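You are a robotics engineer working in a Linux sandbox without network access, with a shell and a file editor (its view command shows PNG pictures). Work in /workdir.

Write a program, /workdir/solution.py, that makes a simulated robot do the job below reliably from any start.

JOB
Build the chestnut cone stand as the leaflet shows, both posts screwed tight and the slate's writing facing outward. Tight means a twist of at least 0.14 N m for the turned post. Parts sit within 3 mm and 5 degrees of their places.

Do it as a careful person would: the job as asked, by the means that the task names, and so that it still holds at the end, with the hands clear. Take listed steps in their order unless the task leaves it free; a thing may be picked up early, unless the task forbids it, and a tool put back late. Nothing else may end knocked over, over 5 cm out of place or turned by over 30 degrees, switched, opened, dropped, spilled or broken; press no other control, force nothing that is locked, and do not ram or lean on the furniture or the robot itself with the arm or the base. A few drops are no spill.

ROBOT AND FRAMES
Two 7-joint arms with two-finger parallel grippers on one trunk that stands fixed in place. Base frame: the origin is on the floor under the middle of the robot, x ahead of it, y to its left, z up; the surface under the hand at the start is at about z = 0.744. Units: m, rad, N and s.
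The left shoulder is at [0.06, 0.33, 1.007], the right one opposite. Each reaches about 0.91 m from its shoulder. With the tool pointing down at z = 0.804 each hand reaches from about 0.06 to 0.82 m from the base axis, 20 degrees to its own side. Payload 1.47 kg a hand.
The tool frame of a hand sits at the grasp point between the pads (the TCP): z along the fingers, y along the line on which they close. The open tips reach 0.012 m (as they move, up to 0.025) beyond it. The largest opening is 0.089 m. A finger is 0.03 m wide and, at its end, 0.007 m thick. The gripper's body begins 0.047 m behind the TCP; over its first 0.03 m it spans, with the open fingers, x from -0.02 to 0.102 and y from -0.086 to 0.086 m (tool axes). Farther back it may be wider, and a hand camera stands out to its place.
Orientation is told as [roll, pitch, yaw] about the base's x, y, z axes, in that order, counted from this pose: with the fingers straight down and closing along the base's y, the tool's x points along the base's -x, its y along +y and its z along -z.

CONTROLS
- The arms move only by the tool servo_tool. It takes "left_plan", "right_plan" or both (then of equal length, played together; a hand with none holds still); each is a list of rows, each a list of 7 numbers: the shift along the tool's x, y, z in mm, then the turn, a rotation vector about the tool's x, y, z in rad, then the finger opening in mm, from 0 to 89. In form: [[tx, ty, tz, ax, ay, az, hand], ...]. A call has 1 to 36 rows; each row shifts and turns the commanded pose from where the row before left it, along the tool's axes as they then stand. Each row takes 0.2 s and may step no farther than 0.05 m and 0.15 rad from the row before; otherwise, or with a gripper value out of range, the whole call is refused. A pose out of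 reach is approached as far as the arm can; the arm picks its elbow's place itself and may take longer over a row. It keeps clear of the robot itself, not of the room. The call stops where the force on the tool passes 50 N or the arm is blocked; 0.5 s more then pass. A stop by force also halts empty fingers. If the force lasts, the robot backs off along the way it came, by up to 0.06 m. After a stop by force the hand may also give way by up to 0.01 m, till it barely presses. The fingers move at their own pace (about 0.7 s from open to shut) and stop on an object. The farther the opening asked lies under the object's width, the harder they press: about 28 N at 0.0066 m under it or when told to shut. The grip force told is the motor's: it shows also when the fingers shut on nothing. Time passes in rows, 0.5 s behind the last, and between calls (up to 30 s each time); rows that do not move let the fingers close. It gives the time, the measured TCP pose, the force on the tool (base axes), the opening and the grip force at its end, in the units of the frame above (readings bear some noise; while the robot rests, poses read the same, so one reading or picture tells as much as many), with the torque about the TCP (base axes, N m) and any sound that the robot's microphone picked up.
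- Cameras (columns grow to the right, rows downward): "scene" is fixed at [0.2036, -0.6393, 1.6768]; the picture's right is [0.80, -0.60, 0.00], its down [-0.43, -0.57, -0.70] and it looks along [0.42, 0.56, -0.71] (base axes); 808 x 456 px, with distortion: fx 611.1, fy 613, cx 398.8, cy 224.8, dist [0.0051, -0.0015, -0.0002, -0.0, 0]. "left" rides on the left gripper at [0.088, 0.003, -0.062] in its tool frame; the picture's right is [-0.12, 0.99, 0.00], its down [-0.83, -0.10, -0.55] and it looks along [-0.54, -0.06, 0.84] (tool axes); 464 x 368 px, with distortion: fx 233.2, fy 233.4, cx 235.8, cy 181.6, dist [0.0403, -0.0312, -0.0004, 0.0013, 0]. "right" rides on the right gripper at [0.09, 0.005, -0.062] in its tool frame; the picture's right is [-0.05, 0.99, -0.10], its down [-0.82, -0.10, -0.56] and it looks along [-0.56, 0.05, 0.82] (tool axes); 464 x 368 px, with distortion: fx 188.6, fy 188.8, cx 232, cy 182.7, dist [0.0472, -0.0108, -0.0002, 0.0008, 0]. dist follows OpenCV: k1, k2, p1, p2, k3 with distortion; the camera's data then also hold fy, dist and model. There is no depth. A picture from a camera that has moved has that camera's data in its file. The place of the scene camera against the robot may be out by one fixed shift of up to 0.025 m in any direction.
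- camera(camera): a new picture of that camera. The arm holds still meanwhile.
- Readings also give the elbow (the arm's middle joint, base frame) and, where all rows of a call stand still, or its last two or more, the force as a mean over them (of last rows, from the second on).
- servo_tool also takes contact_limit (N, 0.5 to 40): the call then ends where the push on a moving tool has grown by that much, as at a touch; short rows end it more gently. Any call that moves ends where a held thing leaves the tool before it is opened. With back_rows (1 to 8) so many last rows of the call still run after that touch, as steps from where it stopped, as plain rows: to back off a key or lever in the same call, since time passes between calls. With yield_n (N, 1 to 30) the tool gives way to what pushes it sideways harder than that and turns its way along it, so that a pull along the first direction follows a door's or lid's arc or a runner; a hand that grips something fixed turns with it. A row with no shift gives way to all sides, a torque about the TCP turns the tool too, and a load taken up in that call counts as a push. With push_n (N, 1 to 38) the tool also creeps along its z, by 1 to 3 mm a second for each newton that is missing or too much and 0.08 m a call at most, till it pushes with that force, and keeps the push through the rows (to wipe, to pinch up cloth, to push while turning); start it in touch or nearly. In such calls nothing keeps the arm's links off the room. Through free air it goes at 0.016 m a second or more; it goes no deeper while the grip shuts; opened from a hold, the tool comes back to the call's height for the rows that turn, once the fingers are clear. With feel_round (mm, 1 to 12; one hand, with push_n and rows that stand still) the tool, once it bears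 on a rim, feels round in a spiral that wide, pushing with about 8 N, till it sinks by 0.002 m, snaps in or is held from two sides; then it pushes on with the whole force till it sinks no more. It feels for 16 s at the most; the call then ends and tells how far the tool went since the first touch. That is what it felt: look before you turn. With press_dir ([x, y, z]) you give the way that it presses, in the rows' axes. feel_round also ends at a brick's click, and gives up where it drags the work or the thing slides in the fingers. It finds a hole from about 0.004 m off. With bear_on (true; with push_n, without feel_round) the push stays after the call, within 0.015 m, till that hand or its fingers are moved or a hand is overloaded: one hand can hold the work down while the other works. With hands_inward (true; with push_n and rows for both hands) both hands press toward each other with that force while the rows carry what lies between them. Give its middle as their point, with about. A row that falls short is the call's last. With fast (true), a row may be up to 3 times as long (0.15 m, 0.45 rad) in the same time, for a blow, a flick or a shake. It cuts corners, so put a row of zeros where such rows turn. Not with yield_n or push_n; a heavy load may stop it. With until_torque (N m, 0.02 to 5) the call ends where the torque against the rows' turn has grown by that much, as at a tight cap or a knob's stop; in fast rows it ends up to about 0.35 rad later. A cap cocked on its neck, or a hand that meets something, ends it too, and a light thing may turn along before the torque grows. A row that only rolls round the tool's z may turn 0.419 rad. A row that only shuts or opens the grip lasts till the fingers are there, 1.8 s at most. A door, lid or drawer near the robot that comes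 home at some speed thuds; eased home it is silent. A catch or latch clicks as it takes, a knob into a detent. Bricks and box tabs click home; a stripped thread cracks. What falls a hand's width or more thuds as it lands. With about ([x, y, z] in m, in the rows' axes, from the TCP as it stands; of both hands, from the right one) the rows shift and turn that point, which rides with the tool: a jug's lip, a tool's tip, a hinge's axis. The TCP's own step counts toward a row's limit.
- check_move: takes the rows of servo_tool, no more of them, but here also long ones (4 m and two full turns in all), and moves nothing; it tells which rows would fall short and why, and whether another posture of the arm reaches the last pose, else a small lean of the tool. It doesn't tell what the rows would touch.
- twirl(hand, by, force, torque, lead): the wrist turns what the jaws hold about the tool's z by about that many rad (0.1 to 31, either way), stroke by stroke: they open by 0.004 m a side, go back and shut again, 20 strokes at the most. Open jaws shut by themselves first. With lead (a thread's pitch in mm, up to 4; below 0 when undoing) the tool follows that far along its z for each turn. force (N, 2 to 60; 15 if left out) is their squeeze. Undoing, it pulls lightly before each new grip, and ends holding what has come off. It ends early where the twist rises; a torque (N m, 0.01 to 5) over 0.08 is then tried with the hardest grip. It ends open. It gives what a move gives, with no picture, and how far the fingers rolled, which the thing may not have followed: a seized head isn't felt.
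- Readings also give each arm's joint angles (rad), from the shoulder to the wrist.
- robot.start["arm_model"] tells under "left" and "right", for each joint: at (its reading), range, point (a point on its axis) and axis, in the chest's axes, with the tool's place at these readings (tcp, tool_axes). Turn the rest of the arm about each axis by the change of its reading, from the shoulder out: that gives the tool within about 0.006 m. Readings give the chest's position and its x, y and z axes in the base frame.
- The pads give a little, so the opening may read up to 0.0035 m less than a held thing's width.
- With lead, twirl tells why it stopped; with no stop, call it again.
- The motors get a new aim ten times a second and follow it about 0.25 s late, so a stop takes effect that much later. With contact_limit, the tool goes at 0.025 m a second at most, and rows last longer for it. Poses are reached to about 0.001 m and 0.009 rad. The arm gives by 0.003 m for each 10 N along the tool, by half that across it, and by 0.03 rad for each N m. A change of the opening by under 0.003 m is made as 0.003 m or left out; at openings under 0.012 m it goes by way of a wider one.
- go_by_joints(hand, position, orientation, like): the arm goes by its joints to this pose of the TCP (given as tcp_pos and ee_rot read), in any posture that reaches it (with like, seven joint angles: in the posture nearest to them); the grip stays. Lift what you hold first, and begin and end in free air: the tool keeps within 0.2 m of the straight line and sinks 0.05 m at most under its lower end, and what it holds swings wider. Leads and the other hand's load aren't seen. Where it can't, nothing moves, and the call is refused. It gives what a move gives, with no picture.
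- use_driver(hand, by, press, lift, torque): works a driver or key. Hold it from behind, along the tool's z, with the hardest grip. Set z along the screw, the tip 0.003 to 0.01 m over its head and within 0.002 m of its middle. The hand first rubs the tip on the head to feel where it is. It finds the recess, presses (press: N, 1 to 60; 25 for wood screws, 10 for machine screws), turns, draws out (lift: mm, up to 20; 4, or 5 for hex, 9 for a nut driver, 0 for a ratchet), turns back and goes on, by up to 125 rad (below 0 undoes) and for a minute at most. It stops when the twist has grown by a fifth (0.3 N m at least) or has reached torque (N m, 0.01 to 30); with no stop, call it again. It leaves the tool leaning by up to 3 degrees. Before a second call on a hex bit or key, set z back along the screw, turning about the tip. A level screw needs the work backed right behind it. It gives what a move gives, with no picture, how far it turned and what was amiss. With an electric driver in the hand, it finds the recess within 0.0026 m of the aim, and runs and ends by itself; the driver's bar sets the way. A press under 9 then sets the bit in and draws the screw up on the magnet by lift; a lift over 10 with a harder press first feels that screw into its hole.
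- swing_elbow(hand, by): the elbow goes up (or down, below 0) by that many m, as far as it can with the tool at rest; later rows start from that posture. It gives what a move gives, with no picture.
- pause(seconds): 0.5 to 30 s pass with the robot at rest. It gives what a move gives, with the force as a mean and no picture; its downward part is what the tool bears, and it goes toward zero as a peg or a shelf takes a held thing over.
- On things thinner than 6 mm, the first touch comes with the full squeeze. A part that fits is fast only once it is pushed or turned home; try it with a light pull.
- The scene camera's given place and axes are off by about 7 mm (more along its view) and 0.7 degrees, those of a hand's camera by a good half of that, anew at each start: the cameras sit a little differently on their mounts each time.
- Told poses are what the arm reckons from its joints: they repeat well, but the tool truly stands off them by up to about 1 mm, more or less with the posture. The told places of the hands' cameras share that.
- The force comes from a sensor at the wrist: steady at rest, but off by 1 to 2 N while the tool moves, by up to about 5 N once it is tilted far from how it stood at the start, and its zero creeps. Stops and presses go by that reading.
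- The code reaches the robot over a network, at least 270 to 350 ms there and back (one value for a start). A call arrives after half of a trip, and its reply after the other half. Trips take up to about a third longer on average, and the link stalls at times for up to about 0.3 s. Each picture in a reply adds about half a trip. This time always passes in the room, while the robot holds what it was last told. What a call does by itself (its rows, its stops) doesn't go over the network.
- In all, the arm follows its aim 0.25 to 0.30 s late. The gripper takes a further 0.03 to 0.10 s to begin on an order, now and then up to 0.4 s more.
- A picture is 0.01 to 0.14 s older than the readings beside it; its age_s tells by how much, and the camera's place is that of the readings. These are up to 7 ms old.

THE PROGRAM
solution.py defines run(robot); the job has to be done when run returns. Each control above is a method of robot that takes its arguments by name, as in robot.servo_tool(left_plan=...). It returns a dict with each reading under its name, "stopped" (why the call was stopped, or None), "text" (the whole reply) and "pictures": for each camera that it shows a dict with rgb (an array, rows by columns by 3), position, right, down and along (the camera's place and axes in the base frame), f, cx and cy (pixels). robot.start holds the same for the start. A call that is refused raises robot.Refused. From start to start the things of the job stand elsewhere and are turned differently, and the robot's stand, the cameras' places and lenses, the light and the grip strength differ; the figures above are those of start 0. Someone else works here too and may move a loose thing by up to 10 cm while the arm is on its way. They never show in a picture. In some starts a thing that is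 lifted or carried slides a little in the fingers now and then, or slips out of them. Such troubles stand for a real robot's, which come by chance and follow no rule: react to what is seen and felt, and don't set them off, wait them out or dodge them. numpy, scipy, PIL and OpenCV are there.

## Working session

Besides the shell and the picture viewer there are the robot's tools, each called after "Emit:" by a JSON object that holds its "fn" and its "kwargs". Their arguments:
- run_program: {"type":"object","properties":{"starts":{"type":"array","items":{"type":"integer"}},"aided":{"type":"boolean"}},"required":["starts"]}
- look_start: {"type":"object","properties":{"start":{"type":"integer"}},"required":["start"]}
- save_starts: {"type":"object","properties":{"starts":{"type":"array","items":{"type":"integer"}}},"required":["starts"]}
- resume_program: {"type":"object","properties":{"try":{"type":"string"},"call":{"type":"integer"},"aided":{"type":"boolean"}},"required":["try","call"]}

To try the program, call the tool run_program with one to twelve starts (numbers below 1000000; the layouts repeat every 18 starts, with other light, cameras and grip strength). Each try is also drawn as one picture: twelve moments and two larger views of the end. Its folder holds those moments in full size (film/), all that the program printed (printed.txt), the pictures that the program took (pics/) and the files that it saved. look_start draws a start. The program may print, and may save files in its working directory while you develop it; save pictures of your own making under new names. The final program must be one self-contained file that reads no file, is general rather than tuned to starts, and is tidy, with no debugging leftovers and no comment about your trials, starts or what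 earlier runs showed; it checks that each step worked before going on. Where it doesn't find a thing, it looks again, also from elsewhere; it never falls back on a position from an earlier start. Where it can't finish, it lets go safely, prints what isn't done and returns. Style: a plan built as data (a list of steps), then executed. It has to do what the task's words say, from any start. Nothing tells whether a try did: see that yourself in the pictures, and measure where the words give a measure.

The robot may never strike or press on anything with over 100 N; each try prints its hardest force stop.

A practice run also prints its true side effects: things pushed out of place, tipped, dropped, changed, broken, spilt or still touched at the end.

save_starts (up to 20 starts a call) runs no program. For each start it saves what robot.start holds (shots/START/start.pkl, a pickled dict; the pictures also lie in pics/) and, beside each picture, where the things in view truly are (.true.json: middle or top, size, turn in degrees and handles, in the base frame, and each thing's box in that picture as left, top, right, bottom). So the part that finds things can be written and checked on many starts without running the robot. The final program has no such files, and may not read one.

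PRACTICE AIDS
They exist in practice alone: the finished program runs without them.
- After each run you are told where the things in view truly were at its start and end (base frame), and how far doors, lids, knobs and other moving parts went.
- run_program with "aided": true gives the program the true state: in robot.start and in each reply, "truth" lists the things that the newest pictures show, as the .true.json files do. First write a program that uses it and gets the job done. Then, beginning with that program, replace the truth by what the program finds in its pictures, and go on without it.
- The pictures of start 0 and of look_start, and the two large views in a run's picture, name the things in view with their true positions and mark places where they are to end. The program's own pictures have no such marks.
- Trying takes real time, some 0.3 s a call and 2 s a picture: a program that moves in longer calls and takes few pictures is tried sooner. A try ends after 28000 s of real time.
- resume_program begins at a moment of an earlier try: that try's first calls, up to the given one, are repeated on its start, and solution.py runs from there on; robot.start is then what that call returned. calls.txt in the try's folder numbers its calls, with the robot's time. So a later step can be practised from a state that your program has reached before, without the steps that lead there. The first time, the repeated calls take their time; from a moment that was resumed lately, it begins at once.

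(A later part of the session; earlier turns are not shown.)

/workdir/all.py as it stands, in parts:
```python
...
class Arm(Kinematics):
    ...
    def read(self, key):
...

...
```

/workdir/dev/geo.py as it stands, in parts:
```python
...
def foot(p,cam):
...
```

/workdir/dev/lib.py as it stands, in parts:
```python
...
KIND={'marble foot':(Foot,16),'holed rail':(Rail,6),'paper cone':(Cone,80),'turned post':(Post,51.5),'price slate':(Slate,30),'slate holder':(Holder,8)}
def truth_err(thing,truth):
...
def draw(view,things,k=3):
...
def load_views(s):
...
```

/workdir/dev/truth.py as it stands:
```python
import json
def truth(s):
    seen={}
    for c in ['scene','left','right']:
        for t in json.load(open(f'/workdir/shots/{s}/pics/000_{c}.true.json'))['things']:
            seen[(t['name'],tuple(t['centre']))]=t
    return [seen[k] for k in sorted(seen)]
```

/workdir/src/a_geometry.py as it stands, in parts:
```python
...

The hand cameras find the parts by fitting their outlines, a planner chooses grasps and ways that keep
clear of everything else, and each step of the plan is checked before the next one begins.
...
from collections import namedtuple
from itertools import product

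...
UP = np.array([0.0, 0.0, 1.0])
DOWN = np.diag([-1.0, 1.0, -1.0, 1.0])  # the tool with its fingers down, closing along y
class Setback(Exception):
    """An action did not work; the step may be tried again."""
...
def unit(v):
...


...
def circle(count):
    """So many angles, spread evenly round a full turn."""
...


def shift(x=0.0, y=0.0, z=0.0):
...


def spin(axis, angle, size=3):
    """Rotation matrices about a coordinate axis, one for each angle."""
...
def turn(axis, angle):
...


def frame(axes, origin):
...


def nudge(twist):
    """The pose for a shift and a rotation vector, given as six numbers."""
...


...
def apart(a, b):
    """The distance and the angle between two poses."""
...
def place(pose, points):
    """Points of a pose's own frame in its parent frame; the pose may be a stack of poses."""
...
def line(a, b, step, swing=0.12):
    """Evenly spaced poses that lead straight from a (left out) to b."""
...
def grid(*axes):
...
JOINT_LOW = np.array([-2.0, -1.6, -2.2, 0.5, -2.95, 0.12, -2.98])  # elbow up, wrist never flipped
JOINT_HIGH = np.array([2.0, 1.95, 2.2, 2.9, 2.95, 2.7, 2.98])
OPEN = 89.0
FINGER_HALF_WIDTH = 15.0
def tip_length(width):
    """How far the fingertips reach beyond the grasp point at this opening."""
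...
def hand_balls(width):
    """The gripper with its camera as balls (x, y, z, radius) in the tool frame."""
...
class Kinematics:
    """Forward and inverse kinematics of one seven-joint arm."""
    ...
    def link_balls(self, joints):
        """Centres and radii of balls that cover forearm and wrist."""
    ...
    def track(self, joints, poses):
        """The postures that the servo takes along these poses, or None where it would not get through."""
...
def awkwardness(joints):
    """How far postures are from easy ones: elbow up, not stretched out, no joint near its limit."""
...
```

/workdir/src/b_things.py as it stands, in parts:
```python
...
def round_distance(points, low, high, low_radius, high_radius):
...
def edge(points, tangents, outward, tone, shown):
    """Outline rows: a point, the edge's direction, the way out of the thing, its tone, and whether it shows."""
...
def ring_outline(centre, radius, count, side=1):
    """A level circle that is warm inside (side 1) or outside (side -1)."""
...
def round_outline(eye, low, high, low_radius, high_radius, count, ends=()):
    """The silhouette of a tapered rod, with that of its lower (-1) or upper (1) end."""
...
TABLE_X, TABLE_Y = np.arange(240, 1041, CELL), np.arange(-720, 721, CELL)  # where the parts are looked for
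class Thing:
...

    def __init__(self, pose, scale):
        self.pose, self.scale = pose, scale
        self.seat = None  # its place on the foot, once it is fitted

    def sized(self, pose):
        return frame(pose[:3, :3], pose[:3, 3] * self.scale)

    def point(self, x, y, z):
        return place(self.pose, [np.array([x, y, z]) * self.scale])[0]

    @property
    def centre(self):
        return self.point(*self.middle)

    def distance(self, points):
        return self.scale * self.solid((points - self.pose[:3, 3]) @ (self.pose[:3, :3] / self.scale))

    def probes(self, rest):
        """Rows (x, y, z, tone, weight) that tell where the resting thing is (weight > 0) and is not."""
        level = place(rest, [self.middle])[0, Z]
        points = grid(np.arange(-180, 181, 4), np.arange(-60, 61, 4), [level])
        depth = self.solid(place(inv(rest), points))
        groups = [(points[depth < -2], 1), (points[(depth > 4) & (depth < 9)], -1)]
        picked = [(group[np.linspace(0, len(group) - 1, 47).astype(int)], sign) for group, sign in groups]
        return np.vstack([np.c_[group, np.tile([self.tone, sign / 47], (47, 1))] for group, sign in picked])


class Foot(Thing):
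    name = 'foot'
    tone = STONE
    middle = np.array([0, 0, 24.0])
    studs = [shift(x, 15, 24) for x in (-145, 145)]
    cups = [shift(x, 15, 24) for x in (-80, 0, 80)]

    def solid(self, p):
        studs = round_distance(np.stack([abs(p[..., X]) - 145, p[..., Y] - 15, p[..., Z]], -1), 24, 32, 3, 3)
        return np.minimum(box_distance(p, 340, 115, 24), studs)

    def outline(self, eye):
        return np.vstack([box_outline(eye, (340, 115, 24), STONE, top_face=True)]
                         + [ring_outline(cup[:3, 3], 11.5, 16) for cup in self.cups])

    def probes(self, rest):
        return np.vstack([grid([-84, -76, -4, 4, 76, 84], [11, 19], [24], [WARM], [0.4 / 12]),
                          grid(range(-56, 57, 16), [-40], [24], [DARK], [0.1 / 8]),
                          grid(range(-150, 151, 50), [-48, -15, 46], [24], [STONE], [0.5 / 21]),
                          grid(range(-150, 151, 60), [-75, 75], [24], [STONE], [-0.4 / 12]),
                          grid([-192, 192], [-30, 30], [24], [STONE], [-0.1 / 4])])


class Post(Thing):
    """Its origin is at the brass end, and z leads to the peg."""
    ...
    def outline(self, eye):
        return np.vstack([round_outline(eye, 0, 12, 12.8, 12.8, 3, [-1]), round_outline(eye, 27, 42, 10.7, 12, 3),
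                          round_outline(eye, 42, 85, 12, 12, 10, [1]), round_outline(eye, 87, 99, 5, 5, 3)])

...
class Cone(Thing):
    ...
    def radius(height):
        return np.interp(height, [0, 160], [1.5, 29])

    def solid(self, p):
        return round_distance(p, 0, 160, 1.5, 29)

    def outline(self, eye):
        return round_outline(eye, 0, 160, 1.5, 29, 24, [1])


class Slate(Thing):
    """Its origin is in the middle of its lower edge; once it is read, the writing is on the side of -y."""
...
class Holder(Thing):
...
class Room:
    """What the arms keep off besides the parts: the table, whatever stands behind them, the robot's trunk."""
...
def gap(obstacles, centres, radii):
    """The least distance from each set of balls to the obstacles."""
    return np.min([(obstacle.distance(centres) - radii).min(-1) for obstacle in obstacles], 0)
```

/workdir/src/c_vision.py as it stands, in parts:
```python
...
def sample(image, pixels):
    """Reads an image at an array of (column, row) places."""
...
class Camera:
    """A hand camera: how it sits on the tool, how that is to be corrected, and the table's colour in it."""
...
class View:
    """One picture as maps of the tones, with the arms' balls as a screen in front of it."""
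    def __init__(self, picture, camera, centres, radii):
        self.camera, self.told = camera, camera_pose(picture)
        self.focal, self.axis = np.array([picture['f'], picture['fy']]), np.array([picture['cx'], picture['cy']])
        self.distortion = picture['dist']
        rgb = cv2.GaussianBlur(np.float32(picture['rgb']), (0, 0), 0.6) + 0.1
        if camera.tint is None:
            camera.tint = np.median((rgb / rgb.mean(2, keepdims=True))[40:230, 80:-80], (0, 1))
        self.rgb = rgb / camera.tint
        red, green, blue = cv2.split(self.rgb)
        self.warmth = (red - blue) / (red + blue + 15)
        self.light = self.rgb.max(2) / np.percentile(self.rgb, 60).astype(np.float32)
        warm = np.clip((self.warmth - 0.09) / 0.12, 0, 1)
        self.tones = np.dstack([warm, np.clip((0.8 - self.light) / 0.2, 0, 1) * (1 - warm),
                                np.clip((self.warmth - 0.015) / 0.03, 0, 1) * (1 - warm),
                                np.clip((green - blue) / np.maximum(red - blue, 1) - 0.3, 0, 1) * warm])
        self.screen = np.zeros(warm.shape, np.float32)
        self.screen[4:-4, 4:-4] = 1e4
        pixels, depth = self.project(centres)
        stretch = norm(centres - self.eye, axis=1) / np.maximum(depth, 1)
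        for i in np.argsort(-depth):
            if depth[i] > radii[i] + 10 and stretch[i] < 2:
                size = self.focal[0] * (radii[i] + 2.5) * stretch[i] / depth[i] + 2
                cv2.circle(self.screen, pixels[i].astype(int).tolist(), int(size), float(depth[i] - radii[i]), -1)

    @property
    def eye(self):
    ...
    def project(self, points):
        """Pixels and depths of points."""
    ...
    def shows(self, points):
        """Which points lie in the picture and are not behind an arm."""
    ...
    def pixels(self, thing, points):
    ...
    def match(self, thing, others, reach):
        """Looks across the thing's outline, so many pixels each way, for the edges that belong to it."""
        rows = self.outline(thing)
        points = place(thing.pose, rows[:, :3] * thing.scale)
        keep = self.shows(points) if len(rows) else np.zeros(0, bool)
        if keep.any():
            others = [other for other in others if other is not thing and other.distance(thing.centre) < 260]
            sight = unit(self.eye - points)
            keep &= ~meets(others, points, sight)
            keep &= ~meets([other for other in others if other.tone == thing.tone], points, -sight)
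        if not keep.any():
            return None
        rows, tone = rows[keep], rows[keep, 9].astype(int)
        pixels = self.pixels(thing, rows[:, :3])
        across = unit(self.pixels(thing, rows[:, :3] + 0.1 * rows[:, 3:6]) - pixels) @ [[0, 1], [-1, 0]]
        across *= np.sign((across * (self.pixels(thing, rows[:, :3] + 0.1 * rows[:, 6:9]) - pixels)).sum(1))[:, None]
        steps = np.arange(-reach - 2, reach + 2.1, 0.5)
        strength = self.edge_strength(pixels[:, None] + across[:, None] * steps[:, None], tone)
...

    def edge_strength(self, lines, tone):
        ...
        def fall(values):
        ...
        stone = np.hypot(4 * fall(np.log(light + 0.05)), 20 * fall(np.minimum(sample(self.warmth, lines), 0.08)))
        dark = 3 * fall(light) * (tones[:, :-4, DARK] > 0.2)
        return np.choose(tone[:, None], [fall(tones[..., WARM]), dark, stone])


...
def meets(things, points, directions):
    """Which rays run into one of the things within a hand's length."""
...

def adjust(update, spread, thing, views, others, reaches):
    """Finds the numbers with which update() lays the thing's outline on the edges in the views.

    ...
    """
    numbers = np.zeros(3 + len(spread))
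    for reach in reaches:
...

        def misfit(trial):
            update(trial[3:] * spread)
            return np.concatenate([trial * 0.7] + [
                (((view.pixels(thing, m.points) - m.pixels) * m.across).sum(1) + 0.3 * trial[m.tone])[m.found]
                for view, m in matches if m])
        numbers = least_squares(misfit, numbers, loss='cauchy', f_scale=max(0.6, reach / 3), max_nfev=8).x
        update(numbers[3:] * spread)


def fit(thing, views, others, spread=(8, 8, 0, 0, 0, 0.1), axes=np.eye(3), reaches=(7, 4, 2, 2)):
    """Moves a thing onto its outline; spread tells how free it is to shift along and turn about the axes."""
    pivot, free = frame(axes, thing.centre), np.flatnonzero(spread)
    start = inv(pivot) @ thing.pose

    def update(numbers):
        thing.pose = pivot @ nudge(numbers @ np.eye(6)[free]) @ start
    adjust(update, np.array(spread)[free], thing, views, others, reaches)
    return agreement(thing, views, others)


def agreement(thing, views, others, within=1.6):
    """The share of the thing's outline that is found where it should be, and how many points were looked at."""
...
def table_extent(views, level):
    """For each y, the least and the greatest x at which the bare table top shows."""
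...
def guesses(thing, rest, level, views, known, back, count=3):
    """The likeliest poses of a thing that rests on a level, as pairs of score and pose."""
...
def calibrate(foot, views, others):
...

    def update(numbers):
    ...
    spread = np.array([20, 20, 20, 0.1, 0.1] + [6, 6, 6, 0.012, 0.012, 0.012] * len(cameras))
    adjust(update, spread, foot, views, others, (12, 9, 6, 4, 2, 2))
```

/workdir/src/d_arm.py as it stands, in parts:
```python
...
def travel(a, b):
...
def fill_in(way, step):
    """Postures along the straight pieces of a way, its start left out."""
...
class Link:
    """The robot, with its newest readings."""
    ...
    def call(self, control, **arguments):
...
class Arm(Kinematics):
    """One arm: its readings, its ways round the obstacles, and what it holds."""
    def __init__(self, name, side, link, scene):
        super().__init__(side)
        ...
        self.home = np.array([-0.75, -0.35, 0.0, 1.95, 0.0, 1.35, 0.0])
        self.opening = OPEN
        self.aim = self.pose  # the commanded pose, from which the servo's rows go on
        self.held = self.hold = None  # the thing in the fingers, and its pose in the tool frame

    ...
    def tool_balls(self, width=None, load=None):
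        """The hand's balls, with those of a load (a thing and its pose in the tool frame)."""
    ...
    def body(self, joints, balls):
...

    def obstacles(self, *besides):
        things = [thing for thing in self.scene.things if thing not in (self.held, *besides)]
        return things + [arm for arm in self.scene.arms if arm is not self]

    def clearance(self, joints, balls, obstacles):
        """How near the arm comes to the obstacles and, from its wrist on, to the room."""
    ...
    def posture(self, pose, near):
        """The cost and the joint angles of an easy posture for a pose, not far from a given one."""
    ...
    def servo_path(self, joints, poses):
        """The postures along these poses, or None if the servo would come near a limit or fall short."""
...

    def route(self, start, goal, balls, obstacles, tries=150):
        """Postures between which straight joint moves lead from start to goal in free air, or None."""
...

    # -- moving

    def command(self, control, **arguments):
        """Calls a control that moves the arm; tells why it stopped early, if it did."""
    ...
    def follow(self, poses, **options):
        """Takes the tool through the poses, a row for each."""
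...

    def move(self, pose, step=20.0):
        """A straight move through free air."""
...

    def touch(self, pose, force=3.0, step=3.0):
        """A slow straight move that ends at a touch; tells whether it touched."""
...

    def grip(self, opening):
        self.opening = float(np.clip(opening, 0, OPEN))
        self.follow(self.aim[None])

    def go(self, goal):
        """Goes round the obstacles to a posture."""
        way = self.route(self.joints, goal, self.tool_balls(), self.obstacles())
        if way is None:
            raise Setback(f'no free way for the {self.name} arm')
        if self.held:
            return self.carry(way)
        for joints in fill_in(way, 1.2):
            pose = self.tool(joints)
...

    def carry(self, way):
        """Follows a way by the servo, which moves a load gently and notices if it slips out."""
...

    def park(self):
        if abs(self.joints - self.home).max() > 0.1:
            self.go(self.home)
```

View /workdir/pics/m.png

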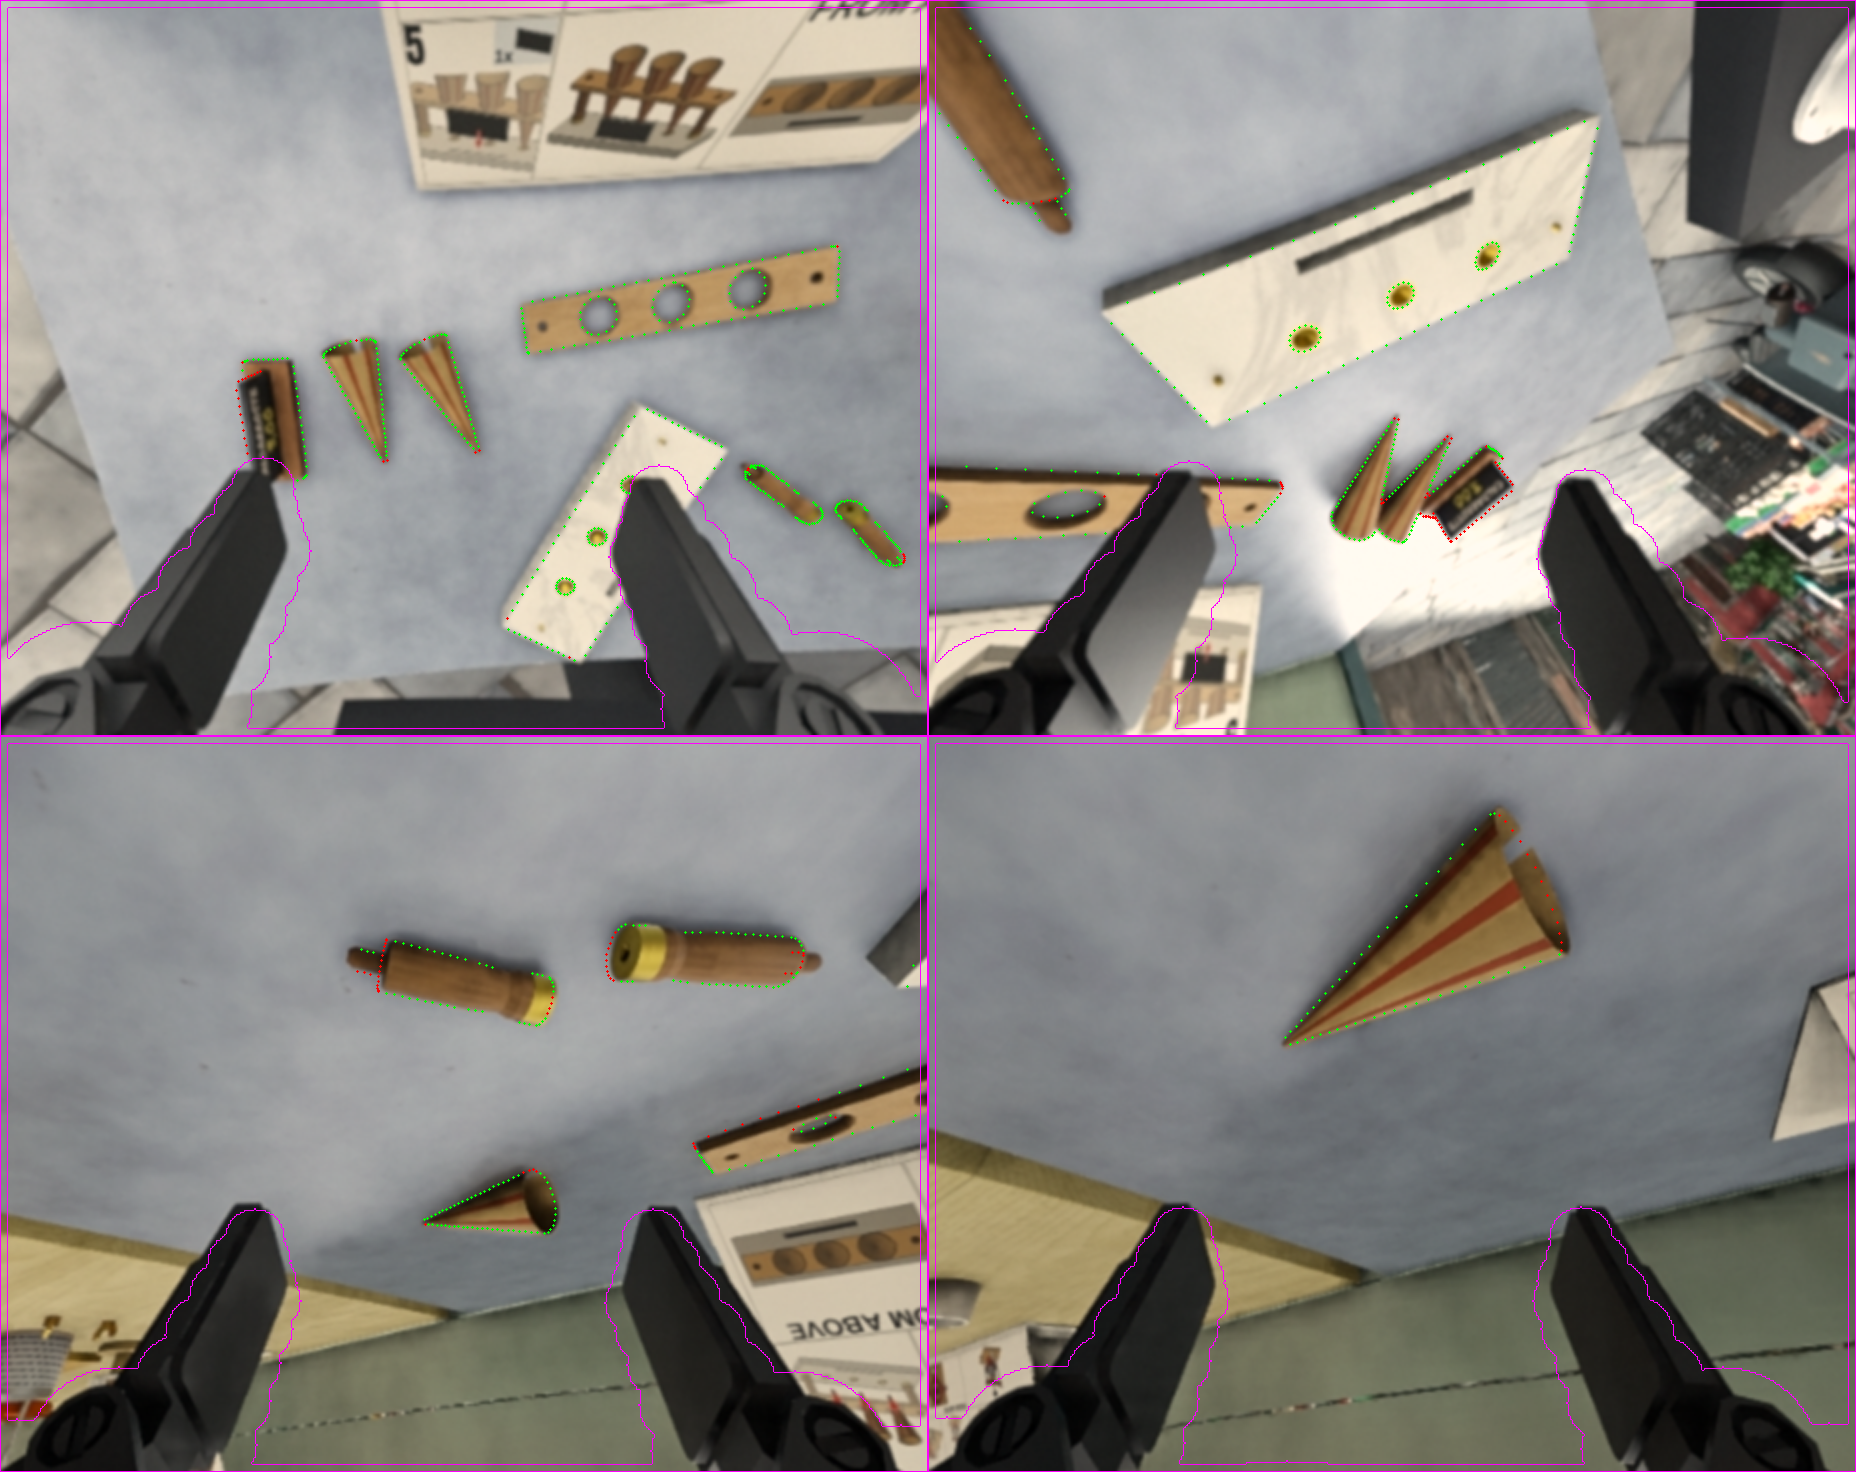

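```bash
cd /workdir/src && python3 - <<'EOF'
s=open('c_vision.py').read()
a=s.index('    numbers = np.zeros(3 + len(spread))'); b=s.index('def fit(')
s=s[:a]+'''    def misfit(trial):
        update(trial[3:] * spread)
        return np.concatenate([np.zeros(0)] + [
            (((view.pixels(thing, m.points) - m.pixels) * m.across).sum(1) + 0.2 * trial[m.tone])[m.found]
            for view, m in matches if m])
    numbers, identity = np.zeros(3 + len(spread)), np.eye(3 + len(spread))
    for reach in reaches:
        matches = [(view, view.match(thing, others, reach)) for view in views]
        miss, step = misfit(numbers), 0 * numbers
        slopes = np.array([misfit(numbers + 1e-3 * row) - miss for row in identity]) * 1e3
        for _ in range(5):
            weighted = slopes / (0.25 + ((miss + step @ slopes) / reach) ** 2)
            step = -np.linalg.solve(weighted @ slopes.T + identity, weighted @ miss + numbers)
        numbers = numbers + step
        update(numbers[3:] * spread)


'''+s[b:]
s=s.replace("dark = 3 * fall(light)","dark = -3 * fall(light)").replace("reaches=(7, 4, 2, 2)","reaches=(9, 6, 3, 2, 1.5)").replace("(12, 9, 6, 4, 2, 2)","(12, 9, 6, 4, 2, 1.5, 1.5)")
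s=s.replace('''                size = self.focal[0] * (radii[i] + 2.5) * stretch[i] / depth[i] + 2
                cv2.circle(self.screen, pixels[i].astype(int).tolist(), int(size), float(depth[i] - radii[i]), -1)
''','''                size, (u, v) = 2 * self.focal[0] * (radii[i] + 2) / depth[i] + 5, pixels[i] - self.axis
                shape = (pixels[i].tolist(), (size * stretch[i], size), np.degrees(np.arctan2(v, u)))
                cv2.ellipse(self.screen, shape, float(depth[i] - radii[i]), -1)
''')
open('c_vision.py','w').write(s)
EOF
sed -i '/^from scipy.optimize import least_squares/d' a_geometry.py
cd ../dev; python3 v3.py 0 1 2 3 4 5 6 7 8 12 14 17 > /tmp/o.txt; grep foot /tmp/o.txt | cut -c1-135; grep -E 'slate' /tmp/o.txt;  python3 - <<'EOF'
import re,numpy as np
for k in ('rail','cone','post'):
    A=np.array([[float(x) for x in re.findall(r'-?\d+\.\d*(?:e[-+]\d+)?',l)] for l in open('/tmp/o.txt') if l.strip().startswith(k)])
    print(k,A[:,:2].min(0),abs(A[:,6:]).max(0),A[:,6:].mean(0).round(2))
EOF
cat > v4.py <<'EOF'
from lib import *
import collections
R=collections.defaultdict(list); ims=[]
for s in [0,1,2,3,4,5,6,7,8,12,14,17]:
    views,truth,cams=load_views(s); T,C=pickle.load(open(f'/tmp/fit{s}.pkl','rb'))
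    for h in C: cams[h].correction=C[h]
    things=[globals()[n](p,k) for n,p,k in T]
    for v in views:
        if v.tag not in KIND: continue
        th=min([t for t in things if type(t) is KIND[v.tag][0]],key=lambda t:norm(v.project(t.centre[None])[0][0]-[232,130]))
        p0=th.pose; a=fit(th,[v],things); R[th.name].append(np.r_[a,truth_err(th,truth)])
        m=v.match(th,things,3)
        for p,o in zip(m.points[m.found],m.offset[m.found]): R[(th.name,int(round(p[2]/4)*4))].append(o)
        c=np.clip(v.project(th.centre[None])[0][0]*2,[190,120],[738,616]).astype(int)
        if th.name in('slate',) : ims.append(draw(v,things,2)[c[1]-120:c[1]+120,c[0]-150:c[0]+150])
        th.pose=p0
for k in R:
    if isinstance(k,str): A=np.array(R[k]); print(k,'min',A.min(0),'max',A.max(0),'std',A.std(0))
for n in ('post','cone','slate','rail'): print(n,[(k[1],round(float(np.median(R[k])),1)) for k in sorted(k for k in R if k[0]==n)])
cv2.imwrite('../pics/m.png',np.vstack([np.hstack(ims[i:i+6]) for i in (0,6,12)]))
EOF
python3 v4.py
```

```text
0 foot [0.81 0.55 0.54] [ 0.64  4.35  1.94 -0.29] [-0.33 -0.09  0.6  -0.17] scale 1.0511 1.0529 table 744.8 [0.744, 0.778] [   0.98 148
1 foot [0.71 0.6  0.52] [ 4.22  3.32  1.72 -0.17] [ 0.56 -0.08  0.3  -0.18] scale 0.9247 0.9235 table 731.5 [0.731, 0.761] [   0.95 151
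2 foot [0.87 0.63 0.58] [-0.51 -2.3   0.41  0.3 ] [-0.53 -0.13 -0.22  0.36] scale 1.0484 1.0500 table 733.0 [0.733, 0.766] [   0.98 149
3 foot [0.69 0.5  0.49] [-1.02  2.49 -3.14  0.2 ] [-0.46  0.35  0.12  0.22] scale 0.9334 0.9324 table 735.2 [0.735, 0.765] [   0.98 159
4 foot [0.72 0.53 0.51] [ 6.35 -1.58  1.4   0.06] [ 0.65 -0.07 -0.26 -0.01] scale 0.9477 0.9500 table 731.6 [0.731, 0.762] [   0.99 150
5 foot [0.91 0.62 0.55] [-0.91 -1.02  1.66 -0.47] [-0.04 -1.09  0.59 -0.55] scale 0.9524 0.9529 table 745.3 [0.745, 0.776] [   0.99 148
6 foot [0.95 0.54 0.52] [ 1.3   0.53 -0.87 -0.08] [ 0.08  0.06  0.69 -0.06] scale 1.0000 0.9971 table 744.7 [0.744, 0.776] [   0.99 152
7 foot [0.83 0.59 0.53] [2.7  1.17 2.95 0.38] [-0.05 -0.47  1.14  0.25] scale 0.9956 0.9941 table 745.2 [0.744, 0.776] [   1. 1411.] [a
8 foot [0.77 0.65 0.57] [ 2.51  0.2  -2.28 -0.46] [ 0.37 -0.65  0.34 -0.43] scale 0.9959 0.9971 table 739.4 [0.739, 0.771] [   0.99 144
12 foot [0.92 0.6  0.53] [ 0.06 -0.24 -2.14  0.23] [ 1.17 -0.59  0.78  0.18] scale 1.0523 1.0500 table 741.9 [0.741, 0.775] [   0.97 13
14 foot [0.93 0.59 0.49] [-0.08 -0.34  2.25 -0.1 ] [-0.33 -0.13  1.06 -0.09] scale 1.0620 1.0618 table 742.1 [0.741, 0.775] [   0.99 14
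17 foot [0.85 0.54 0.48] [ 0.47  3.07 -4.71 -0.47] [-0.26  0.04  0.97 -0.37] scale 0.9706 0.9706 table 746.4 [0.745, 0.776] [   0.99 14
    slate holder [0.95 1.35 0.95 1.35 0.46 0.78] [ 0.71 -0.23  0.62 -0.63]
    slate holder [0.71 1.23 0.71 1.18 0.43 0.72] [-0.21 -0.69  0.79 -0.3 ]
    slate holder [0.95 1.41 0.95 1.39 0.43 0.83] [-1.5  -1.75 -0.25  0.07]
    slate holder [0.96 1.28 0.96 1.27 0.4  0.73] [-0.97  0.79 -0.21  0.13]
    slate holder [0.76 1.07 0.76 0.99 0.36 0.78] [ 1.19  0.92 -0.31 -0.01]
    slate holder [0.95 1.26 0.95 1.26 0.57 0.75] [ 0.87 -0.25  0.63  0.71]
    slate holder [0.91 1.47 0.91 1.4  0.45 0.76] [-0.86  1.21  0.69 -0.46]
    slate holder [0.89 1.25 0.89 1.24 0.45 0.74] [-0.35  0.32  1.06  0.01]
    slate holder [0.96 1.33 0.96 1.33 0.36 0.85] [-0.05  0.68  0.26  0.29]
    slate holder [0.79 1.28 0.79 1.22 0.36 0.76] [ 1.06 -0.67  0.83 -0.83]
    slate holder [0.94 1.42 0.94 1.39 0.48 0.74] [-0.05  0.05  0.3   0.49]
    slate holder [0.88 1.23 0.88 1.17 0.34 0.75] [-0.25 -0.66  1.38  0.28]
rail [0.95 0.92] [1.41 1.32 1.27 0.47] [ 0.27 -0.36  0.48 -0.14]
cone [0.94 0.74] [2.68 1.56 1.12 0.58] [-0.95  0.    0.46  0.07]
post [0.83 1.11] [2.51 1.4  1.34 0.93] [-0.1  -0.2   0.37 -0.06]
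cone min [ 0.89 61.   -1.63 -1.73 -0.26 -0.5 ] max [ 0.97 65.    2.01  1.27  1.12  0.39] std [0.02 1.03 0.93 0.76 0.45 0.29]
slate min [ 0.47 38.   -1.63 -5.42 -0.31 -4.16] max [ 0.95 38.    1.22  1.45  1.38  4.36] std [0.11 0.   0.8  1.5  0.48 1.33]
post min [ 0.84 64.   -1.76 -0.86 -0.37 -0.72] max [ 0.9  67.    1.68  1.48  1.34  0.3 ] std [0.01 1.03 1.06 0.6  0.5  0.32]
rail min [ 0.87 81.   -1.32 -1.73 -0.21 -0.45] max [  0.98 114.     2.64   0.12   1.27   0.28] std [0.03 9.65 1.01 0.59 0.51 0.23]
post [(0, -0.6), (4, -0.2), (8, -0.1), (32, -0.3), (36, -0.2), (40, -0.4), (44, -0.4), (48, -0.5), (52, -0.4), (56, -0.4), (60, -0.4), (64, -0.4), (68, -0.4), (72, -0.5), (76, -0.5), (80, -0.6), (84, -0.9), (88, 1.3), (92, -0.3), (96, -0.5)]
cone [(8, 0.6), (12, 0.7), (20, 0.7), (24, 0.7), (32, 0.8), (40, 0.7), (44, 0.7), (52, 0.7), (56, 0.8), (64, 0.8), (72, 0.8), (76, 0.8), (84, 0.9), (88, 0.9), (96, 0.9), (104, 0.9), (108, 0.9), (116, 1.0), (120, 0.9), (128, 0.9), (136, 1.0), (140, 0.9), (148, 0.9), (152, 0.8), (160, 0.8)]
slate [(12, -1.6), (20, -1.7), (24, -1.6), (32, -1.4), (36, -1.0), (44, -0.9), (48, -0.9), (56, -0.8), (60, -0.9)]
rail [(0, -0.4), (4, -0.4), (8, -0.2), (12, -0.4)]
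```

View /workdir/pics/m.png

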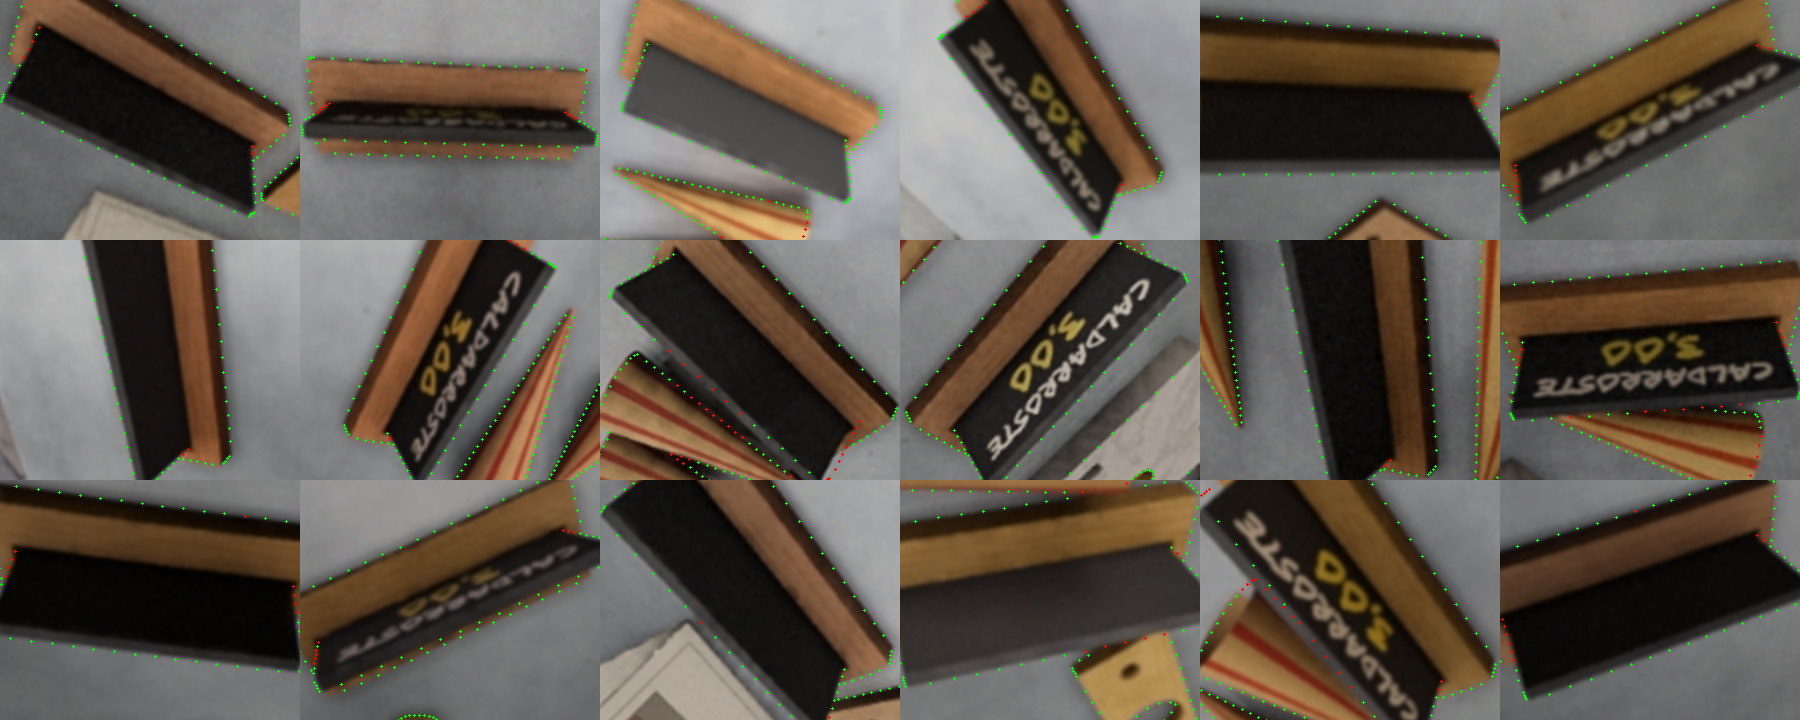

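```bash
cd /workdir/src && python3 - <<'EOF'
s=open('b_things.py').read()
a=s.index("    def __init__(self, pose, scale):"); b=s.index("    def sized(")
s=s[:a]+'''    def __init__(self, scale):
        self.scale = scale
        self.base, self.seat = None, np.eye(4)  # the thing that it is fitted to, if any, and its pose on that

    @property
    def pose(self):
        return self.base.pose @ self.sized(self.seat) if self.base else self.seat

    @pose.setter
    def pose(self, pose):
        self.base, self.seat = None, pose

'''+s[b:]
s=s.replace("round_outline(eye, 87, 99, 5, 5, 3)","round_outline(eye, 91, 99, 5, 5, 3)").replace("round_outline(eye, 42, 85, 12, 12, 10, [1])","round_outline(eye, 42, 84.5, 12, 12, 10, [1])")
s=s.replace("round_outline(eye, 0, 160, 1.5, 29, 24, [1])","round_outline(eye, 0, 160.5, 2.2, 30, 24, [1])").replace("[0, 160], [1.5, 29]","[0, 160], [2, 30]").replace("round_distance(p, 0, 160, 1.5, 29)","round_distance(p, 0, 160, 2, 30)")
s=s.replace('''    studs = [shift(x, 15, 24) for x in (-145, 145)]
    cups = [shift(x, 15, 24) for x in (-80, 0, 80)]
''','').replace("[ring_outline(cup[:3, 3], 11.5, 16) for cup in self.cups]","[ring_outline([x, 15, 24], 11.5, 16) for x in (-80, 0, 80)]")
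open('b_things.py','w').write(s)

s=open('c_vision.py').read()
s=s.replace("def adjust(update, spread, thing, views","def adjust(update, spread, things, views").replace("lays the thing's outline on","lays the things' outlines on")
s=s.replace("for view, m in matches if m]","for view, thing, m in matches if m]").replace("[(view, view.match(thing, others, reach)) for view in views]","[(view, thing, view.match(thing, others, reach)) for view, thing in product(views, things)]")
s=s.replace("    adjust(update, np.array(spread)[free], thing, views, others, reaches)","    riders = [other for other in others if other.base is thing and isinstance(thing, Holder)]\n    adjust(update, np.array(spread)[free], [thing] + riders, views, others, reaches)").replace("spread, foot, views","spread, [foot], views")
open('c_vision.py','w').write(s)

s=open('d_arm.py').read()
s=s.replace('''        self.opening = OPEN
''','''        self.camera = Camera(link.reading['pictures'][name], self.pose)
        self.opening = OPEN
''')
a=s.index("    def route("); b=s.index("    # -- moving")
s=s[:a]+'''    def routes(self, start, goal, balls, obstacles, tries=120):
        """Yields lists of postures between which straight joint moves lead from start to goal in free air."""
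        ends = self.clearance(np.array([start, goal]), balls, obstacles) - 2
        chance = np.random.default_rng(0)
        for attempt in range(tries):
            rise = (0.08 * attempt if attempt < 7 else chance.uniform(0.1, 0.6)) * np.array([0, -1, 0, 0, 0, 0.6, 0])
            spread = np.clip(0.01 * (attempt - 6), 0, 0.3)
            shares = [0.05, 0.95] if attempt < 7 else np.sort(chance.beta(0.5, 0.5, (2, 7)), 0)
            vias = [np.clip(start + share * (goal - start) + rise + chance.normal(0, spread, 7),
                            JOINT_LOW + 0.15, JOINT_HIGH - 0.15) for share in shares]
            way = [start, *vias, goal] if attempt else [start, goal]
            path = fill_in(way, 0.025)
            margin = np.minimum(ends[0] + 80 * travel(path, start), ends[1] + 80 * travel(path, goal))
            if all((self.clearance(path[part], balls, obstacles) > np.minimum(margin[part], 30)).all()
                   for part in (slice(None, None, 5), slice(None))):
                yield way

    def carriage(self, start, goal, balls, obstacles, onward):
        """Poses by which the servo can bring a load to a posture and then go through the onward poses, or None."""
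        for way in islice(self.routes(start, goal, balls, obstacles, 60), 4):
            poses = [self.tool(start)]
            for pose in self.tool(fill_in(way, 0.05)):
                poses.extend(line(poses[-1], pose, 40.0, 0.13))
            path = self.servo_path(start, np.concatenate([poses, onward]))
            if path is not None and gap(obstacles, *self.link_balls(path)).min() > 0:
                return np.array(poses[1:])
        return None

'''+s[b:]
a=s.index("    def move("); b=s.index("    def touch(")
s=s[:a]+'''    def sweep(self, poses):
        """Takes the tool through poses in free air."""
        stopped = self.follow(poses)
        if stopped or apart(self.pose, poses[-1])[0] > 6:
            self.aim = self.pose
            raise Setback(f'the {self.name} hand did not get through: {stopped or "it fell short"}')

    def move(self, pose, step=20.0):
        self.sweep(line(self.aim, pose, step))

'''+s[b:]
a=s.index("    def go("); b=s.index("        for joints in fill_in(way, 1.2)")
s=s[:a]+'''    def go(self, goal):
        """Goes round the obstacles to a posture, with the hand empty."""
        way = next(self.routes(self.joints, goal, self.tool_balls(), self.obstacles()), None)
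        if way is None:
            raise Setback(f'there is no free way for the {self.name} arm')
'''+s[b:]
a=s.index("        return None\n\n    def carry("); b=s.index("    def park(")
s=s[:a]+"\n"+s[b:]
s+='''
    def look(self):
        picture = self.link.call('camera', camera=self.name)['pictures'][self.name]
        bodies = [arm.body(arm.joints, hand_balls(arm.width)) for arm in self.scene.arms]
        return View(picture, self.camera, *map(np.concatenate, zip(*bodies)))
'''
s=s.replace('''    def obstacles(self, *besides):
        things = [thing for thing in self.scene.things if thing not in (self.held, *besides)]
        return things + [arm for arm in self.scene.arms if arm is not self]
''','''    @property
    def other(self):
        return next(arm for arm in self.scene.arms if arm is not self)

    def obstacles(self, *besides):
        """The things to keep clear of. The other arm counts only with a load; without one it is parked first."""
        things = [thing for thing in self.scene.things if thing not in (self.held, *besides)]
        return things + [self.other] * bool(self.other.held)
''').replace("self.tool_balls(), self.obstacles()), None)","self.tool_balls(), self.obstacles() + [self.other]), None)")
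s=s.replace('''    def park(self):
        if abs(self.joints - self.home).max() > 0.1:
''','''    def park(self):
        if not self.held and apart(self.pose, self.tool(self.home))[0] > 20:
''')
open('d_arm.py','w').write(s)
s=open('b_things.py').read()
s=s.replace("    return np.min([(obstacle.distance(centres) - radii).min(-1) for obstacle in obstacles], 0)","    far = np.full(centres.shape[:-2], 1e3)\n    return np.min([far] + [(obstacle.distance(centres) - radii).min(-1) for obstacle in obstacles], 0)")
open('b_things.py','w').write(s)
EOF
sed -i 's/^from itertools import product/from itertools import islice, product/' a_geometry.py
cat > e_scene.py <<'EOF'


# ---------------------------------------------------------------- knowing where things are

class Scene:
    """The arms, the room and the things, and the ways to look at them."""

    def __init__(self, robot):
        link = Link(robot)
        self.arms = [Arm('left', 1, link, self), Arm('right', -1, link, self)]
        self.room, self.foot, self.things = Room(), Foot(1.0), []

    def all(self, kind):
        return [thing for thing in self.things if isinstance(thing, kind)]

    def loose(self, kind):
        return [thing for thing in self.all(kind) if thing.base is not self.foot]

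    def fitted(self, seat):
        """The part in this seat of the foot, or None."""
        return next((thing for thing in self.things if thing.base is self.foot and thing.seat is seat), None)

    def viewpoints(self, arm, target, distance, directions, rolls):
        """Postures that show the target from these directions (cost, azimuth, slant), the cheapest first."""
        found = []
        for (cost, azimuth, slant), roll in product(directions, rolls):
            eye = shift(*target) @ turn(Z, azimuth) @ turn(Y, slant) @ turn(Z, roll - azimuth) @ shift(z=distance)
            effort, joints = arm.posture(eye @ DOWN @ inv(arm.camera.gaze), arm.joints)
            if joints is not None:
                found.append((cost + effort, joints))
        room = arm.clearance(np.reshape([joints for _, joints in found], (-1, 7)), hand_balls(OPEN), arm.obstacles())
        return sorted((option for option, free in zip(found, room) if free > 25), key=lambda option: option[0])

    def view_from(self, arm, joints):
        arm.other.park()
        arm.go(joints)
        if arm.opening < OPEN:
            arm.grip(OPEN)
        return arm.look()

    def inspect(self, thing, side, slant, distance=210):
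        """A picture of a thing from as near to this side (a level direction) and slant as a free hand gets."""
        wish = unit(side * [1, 1, 0]) * np.sin(slant) + UP * np.cos(slant)
        angles = np.vstack([[0, 0], grid(circle(12), [0.3, 0.55, 0.8, 1.05])])
        rays = (spin(Z, angles[:, 0]) @ spin(Y, angles[:, 1]))[:, :, Z]
        costs = 4 * norm(rays - wish, axis=1)
        options = []
        for arm in (arm for arm in self.arms if not arm.held):
            blocked = meets(arm.obstacles(thing, thing.base), thing.centre + 20 * rays, rays)
            directions = np.c_[costs + 3 * blocked, angles][costs < 5]
            options += [(*best, arm) for best in self.viewpoints(arm, thing.centre, distance, directions, circle(8))[:1]]
        if not options:
            raise Setback(f'no hand can get a view of the {thing.name}')
        _, joints, arm = min(options, key=lambda option: option[0])
        return self.view_from(arm, joints)

    def survey(self, spots=((490, 280), (780, 280))):
        """Pictures of the whole table from above; each hand takes the spots on its own side."""
        views = []
        for arm, (x, y) in product(self.arms, spots):
            target = (x, np.copysign(y, arm.shoulder[Y]), self.room.table)
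            options = self.viewpoints(arm, target, 410, [(0, 0, 0), (3, pi, 0.3)], [-pi / 2, pi / 2])
            views += [self.view_from(arm, joints) for _, joints in options[:1]]
        return views

    def tour(self, arm, target, count=5):
        """Pictures of a point from poses that differ as much as the arm's reach allows."""
        options = self.viewpoints(arm, target, 280, grid([0], circle(8), [0.35, 0.7]), circle(8))
        joints = np.reshape([option[1] for option in options], (-1, 7))
        joints = joints[arm.tool(joints)[:, Z, 3] > self.room.table + 125]
        poses, novelty, chosen = arm.tool(joints), np.full(len(joints), 9.0), []
        for _ in range(min(count, len(joints))):
            best = np.argmax(novelty - awkwardness(joints))
            distance, angle = apart(poses[best], poses)
            novelty = np.minimum(novelty, angle + distance / 300)
            chosen.append(joints[best])
        return [self.view_from(arm, posture) for posture in sorted(chosen, key=lambda posture: posture[6])]

    def find_foot(self, views):
        """Finds the foot, and from it the kit's scale, the table's height and the cameras' seats."""
        self.room.front, self.room.back = table_extent(views, self.room.table)
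        self.foot.pose = guesses(self.foot, np.eye(4), self.room.table, views, [], self.room.back)[0][1]
        return self.calibrate(views)

    def calibrate(self, views):
        calibrate(self.foot, views, self.things)
        if agreement(self.foot, views, self.things)[0] < 0.7:
            return False
        self.room.table = self.foot.pose[Z, 3]
        self.room.front, self.room.back = table_extent(views, self.room.table)
        self.things = [self.foot]
        return True

    def find(self, kind, views):
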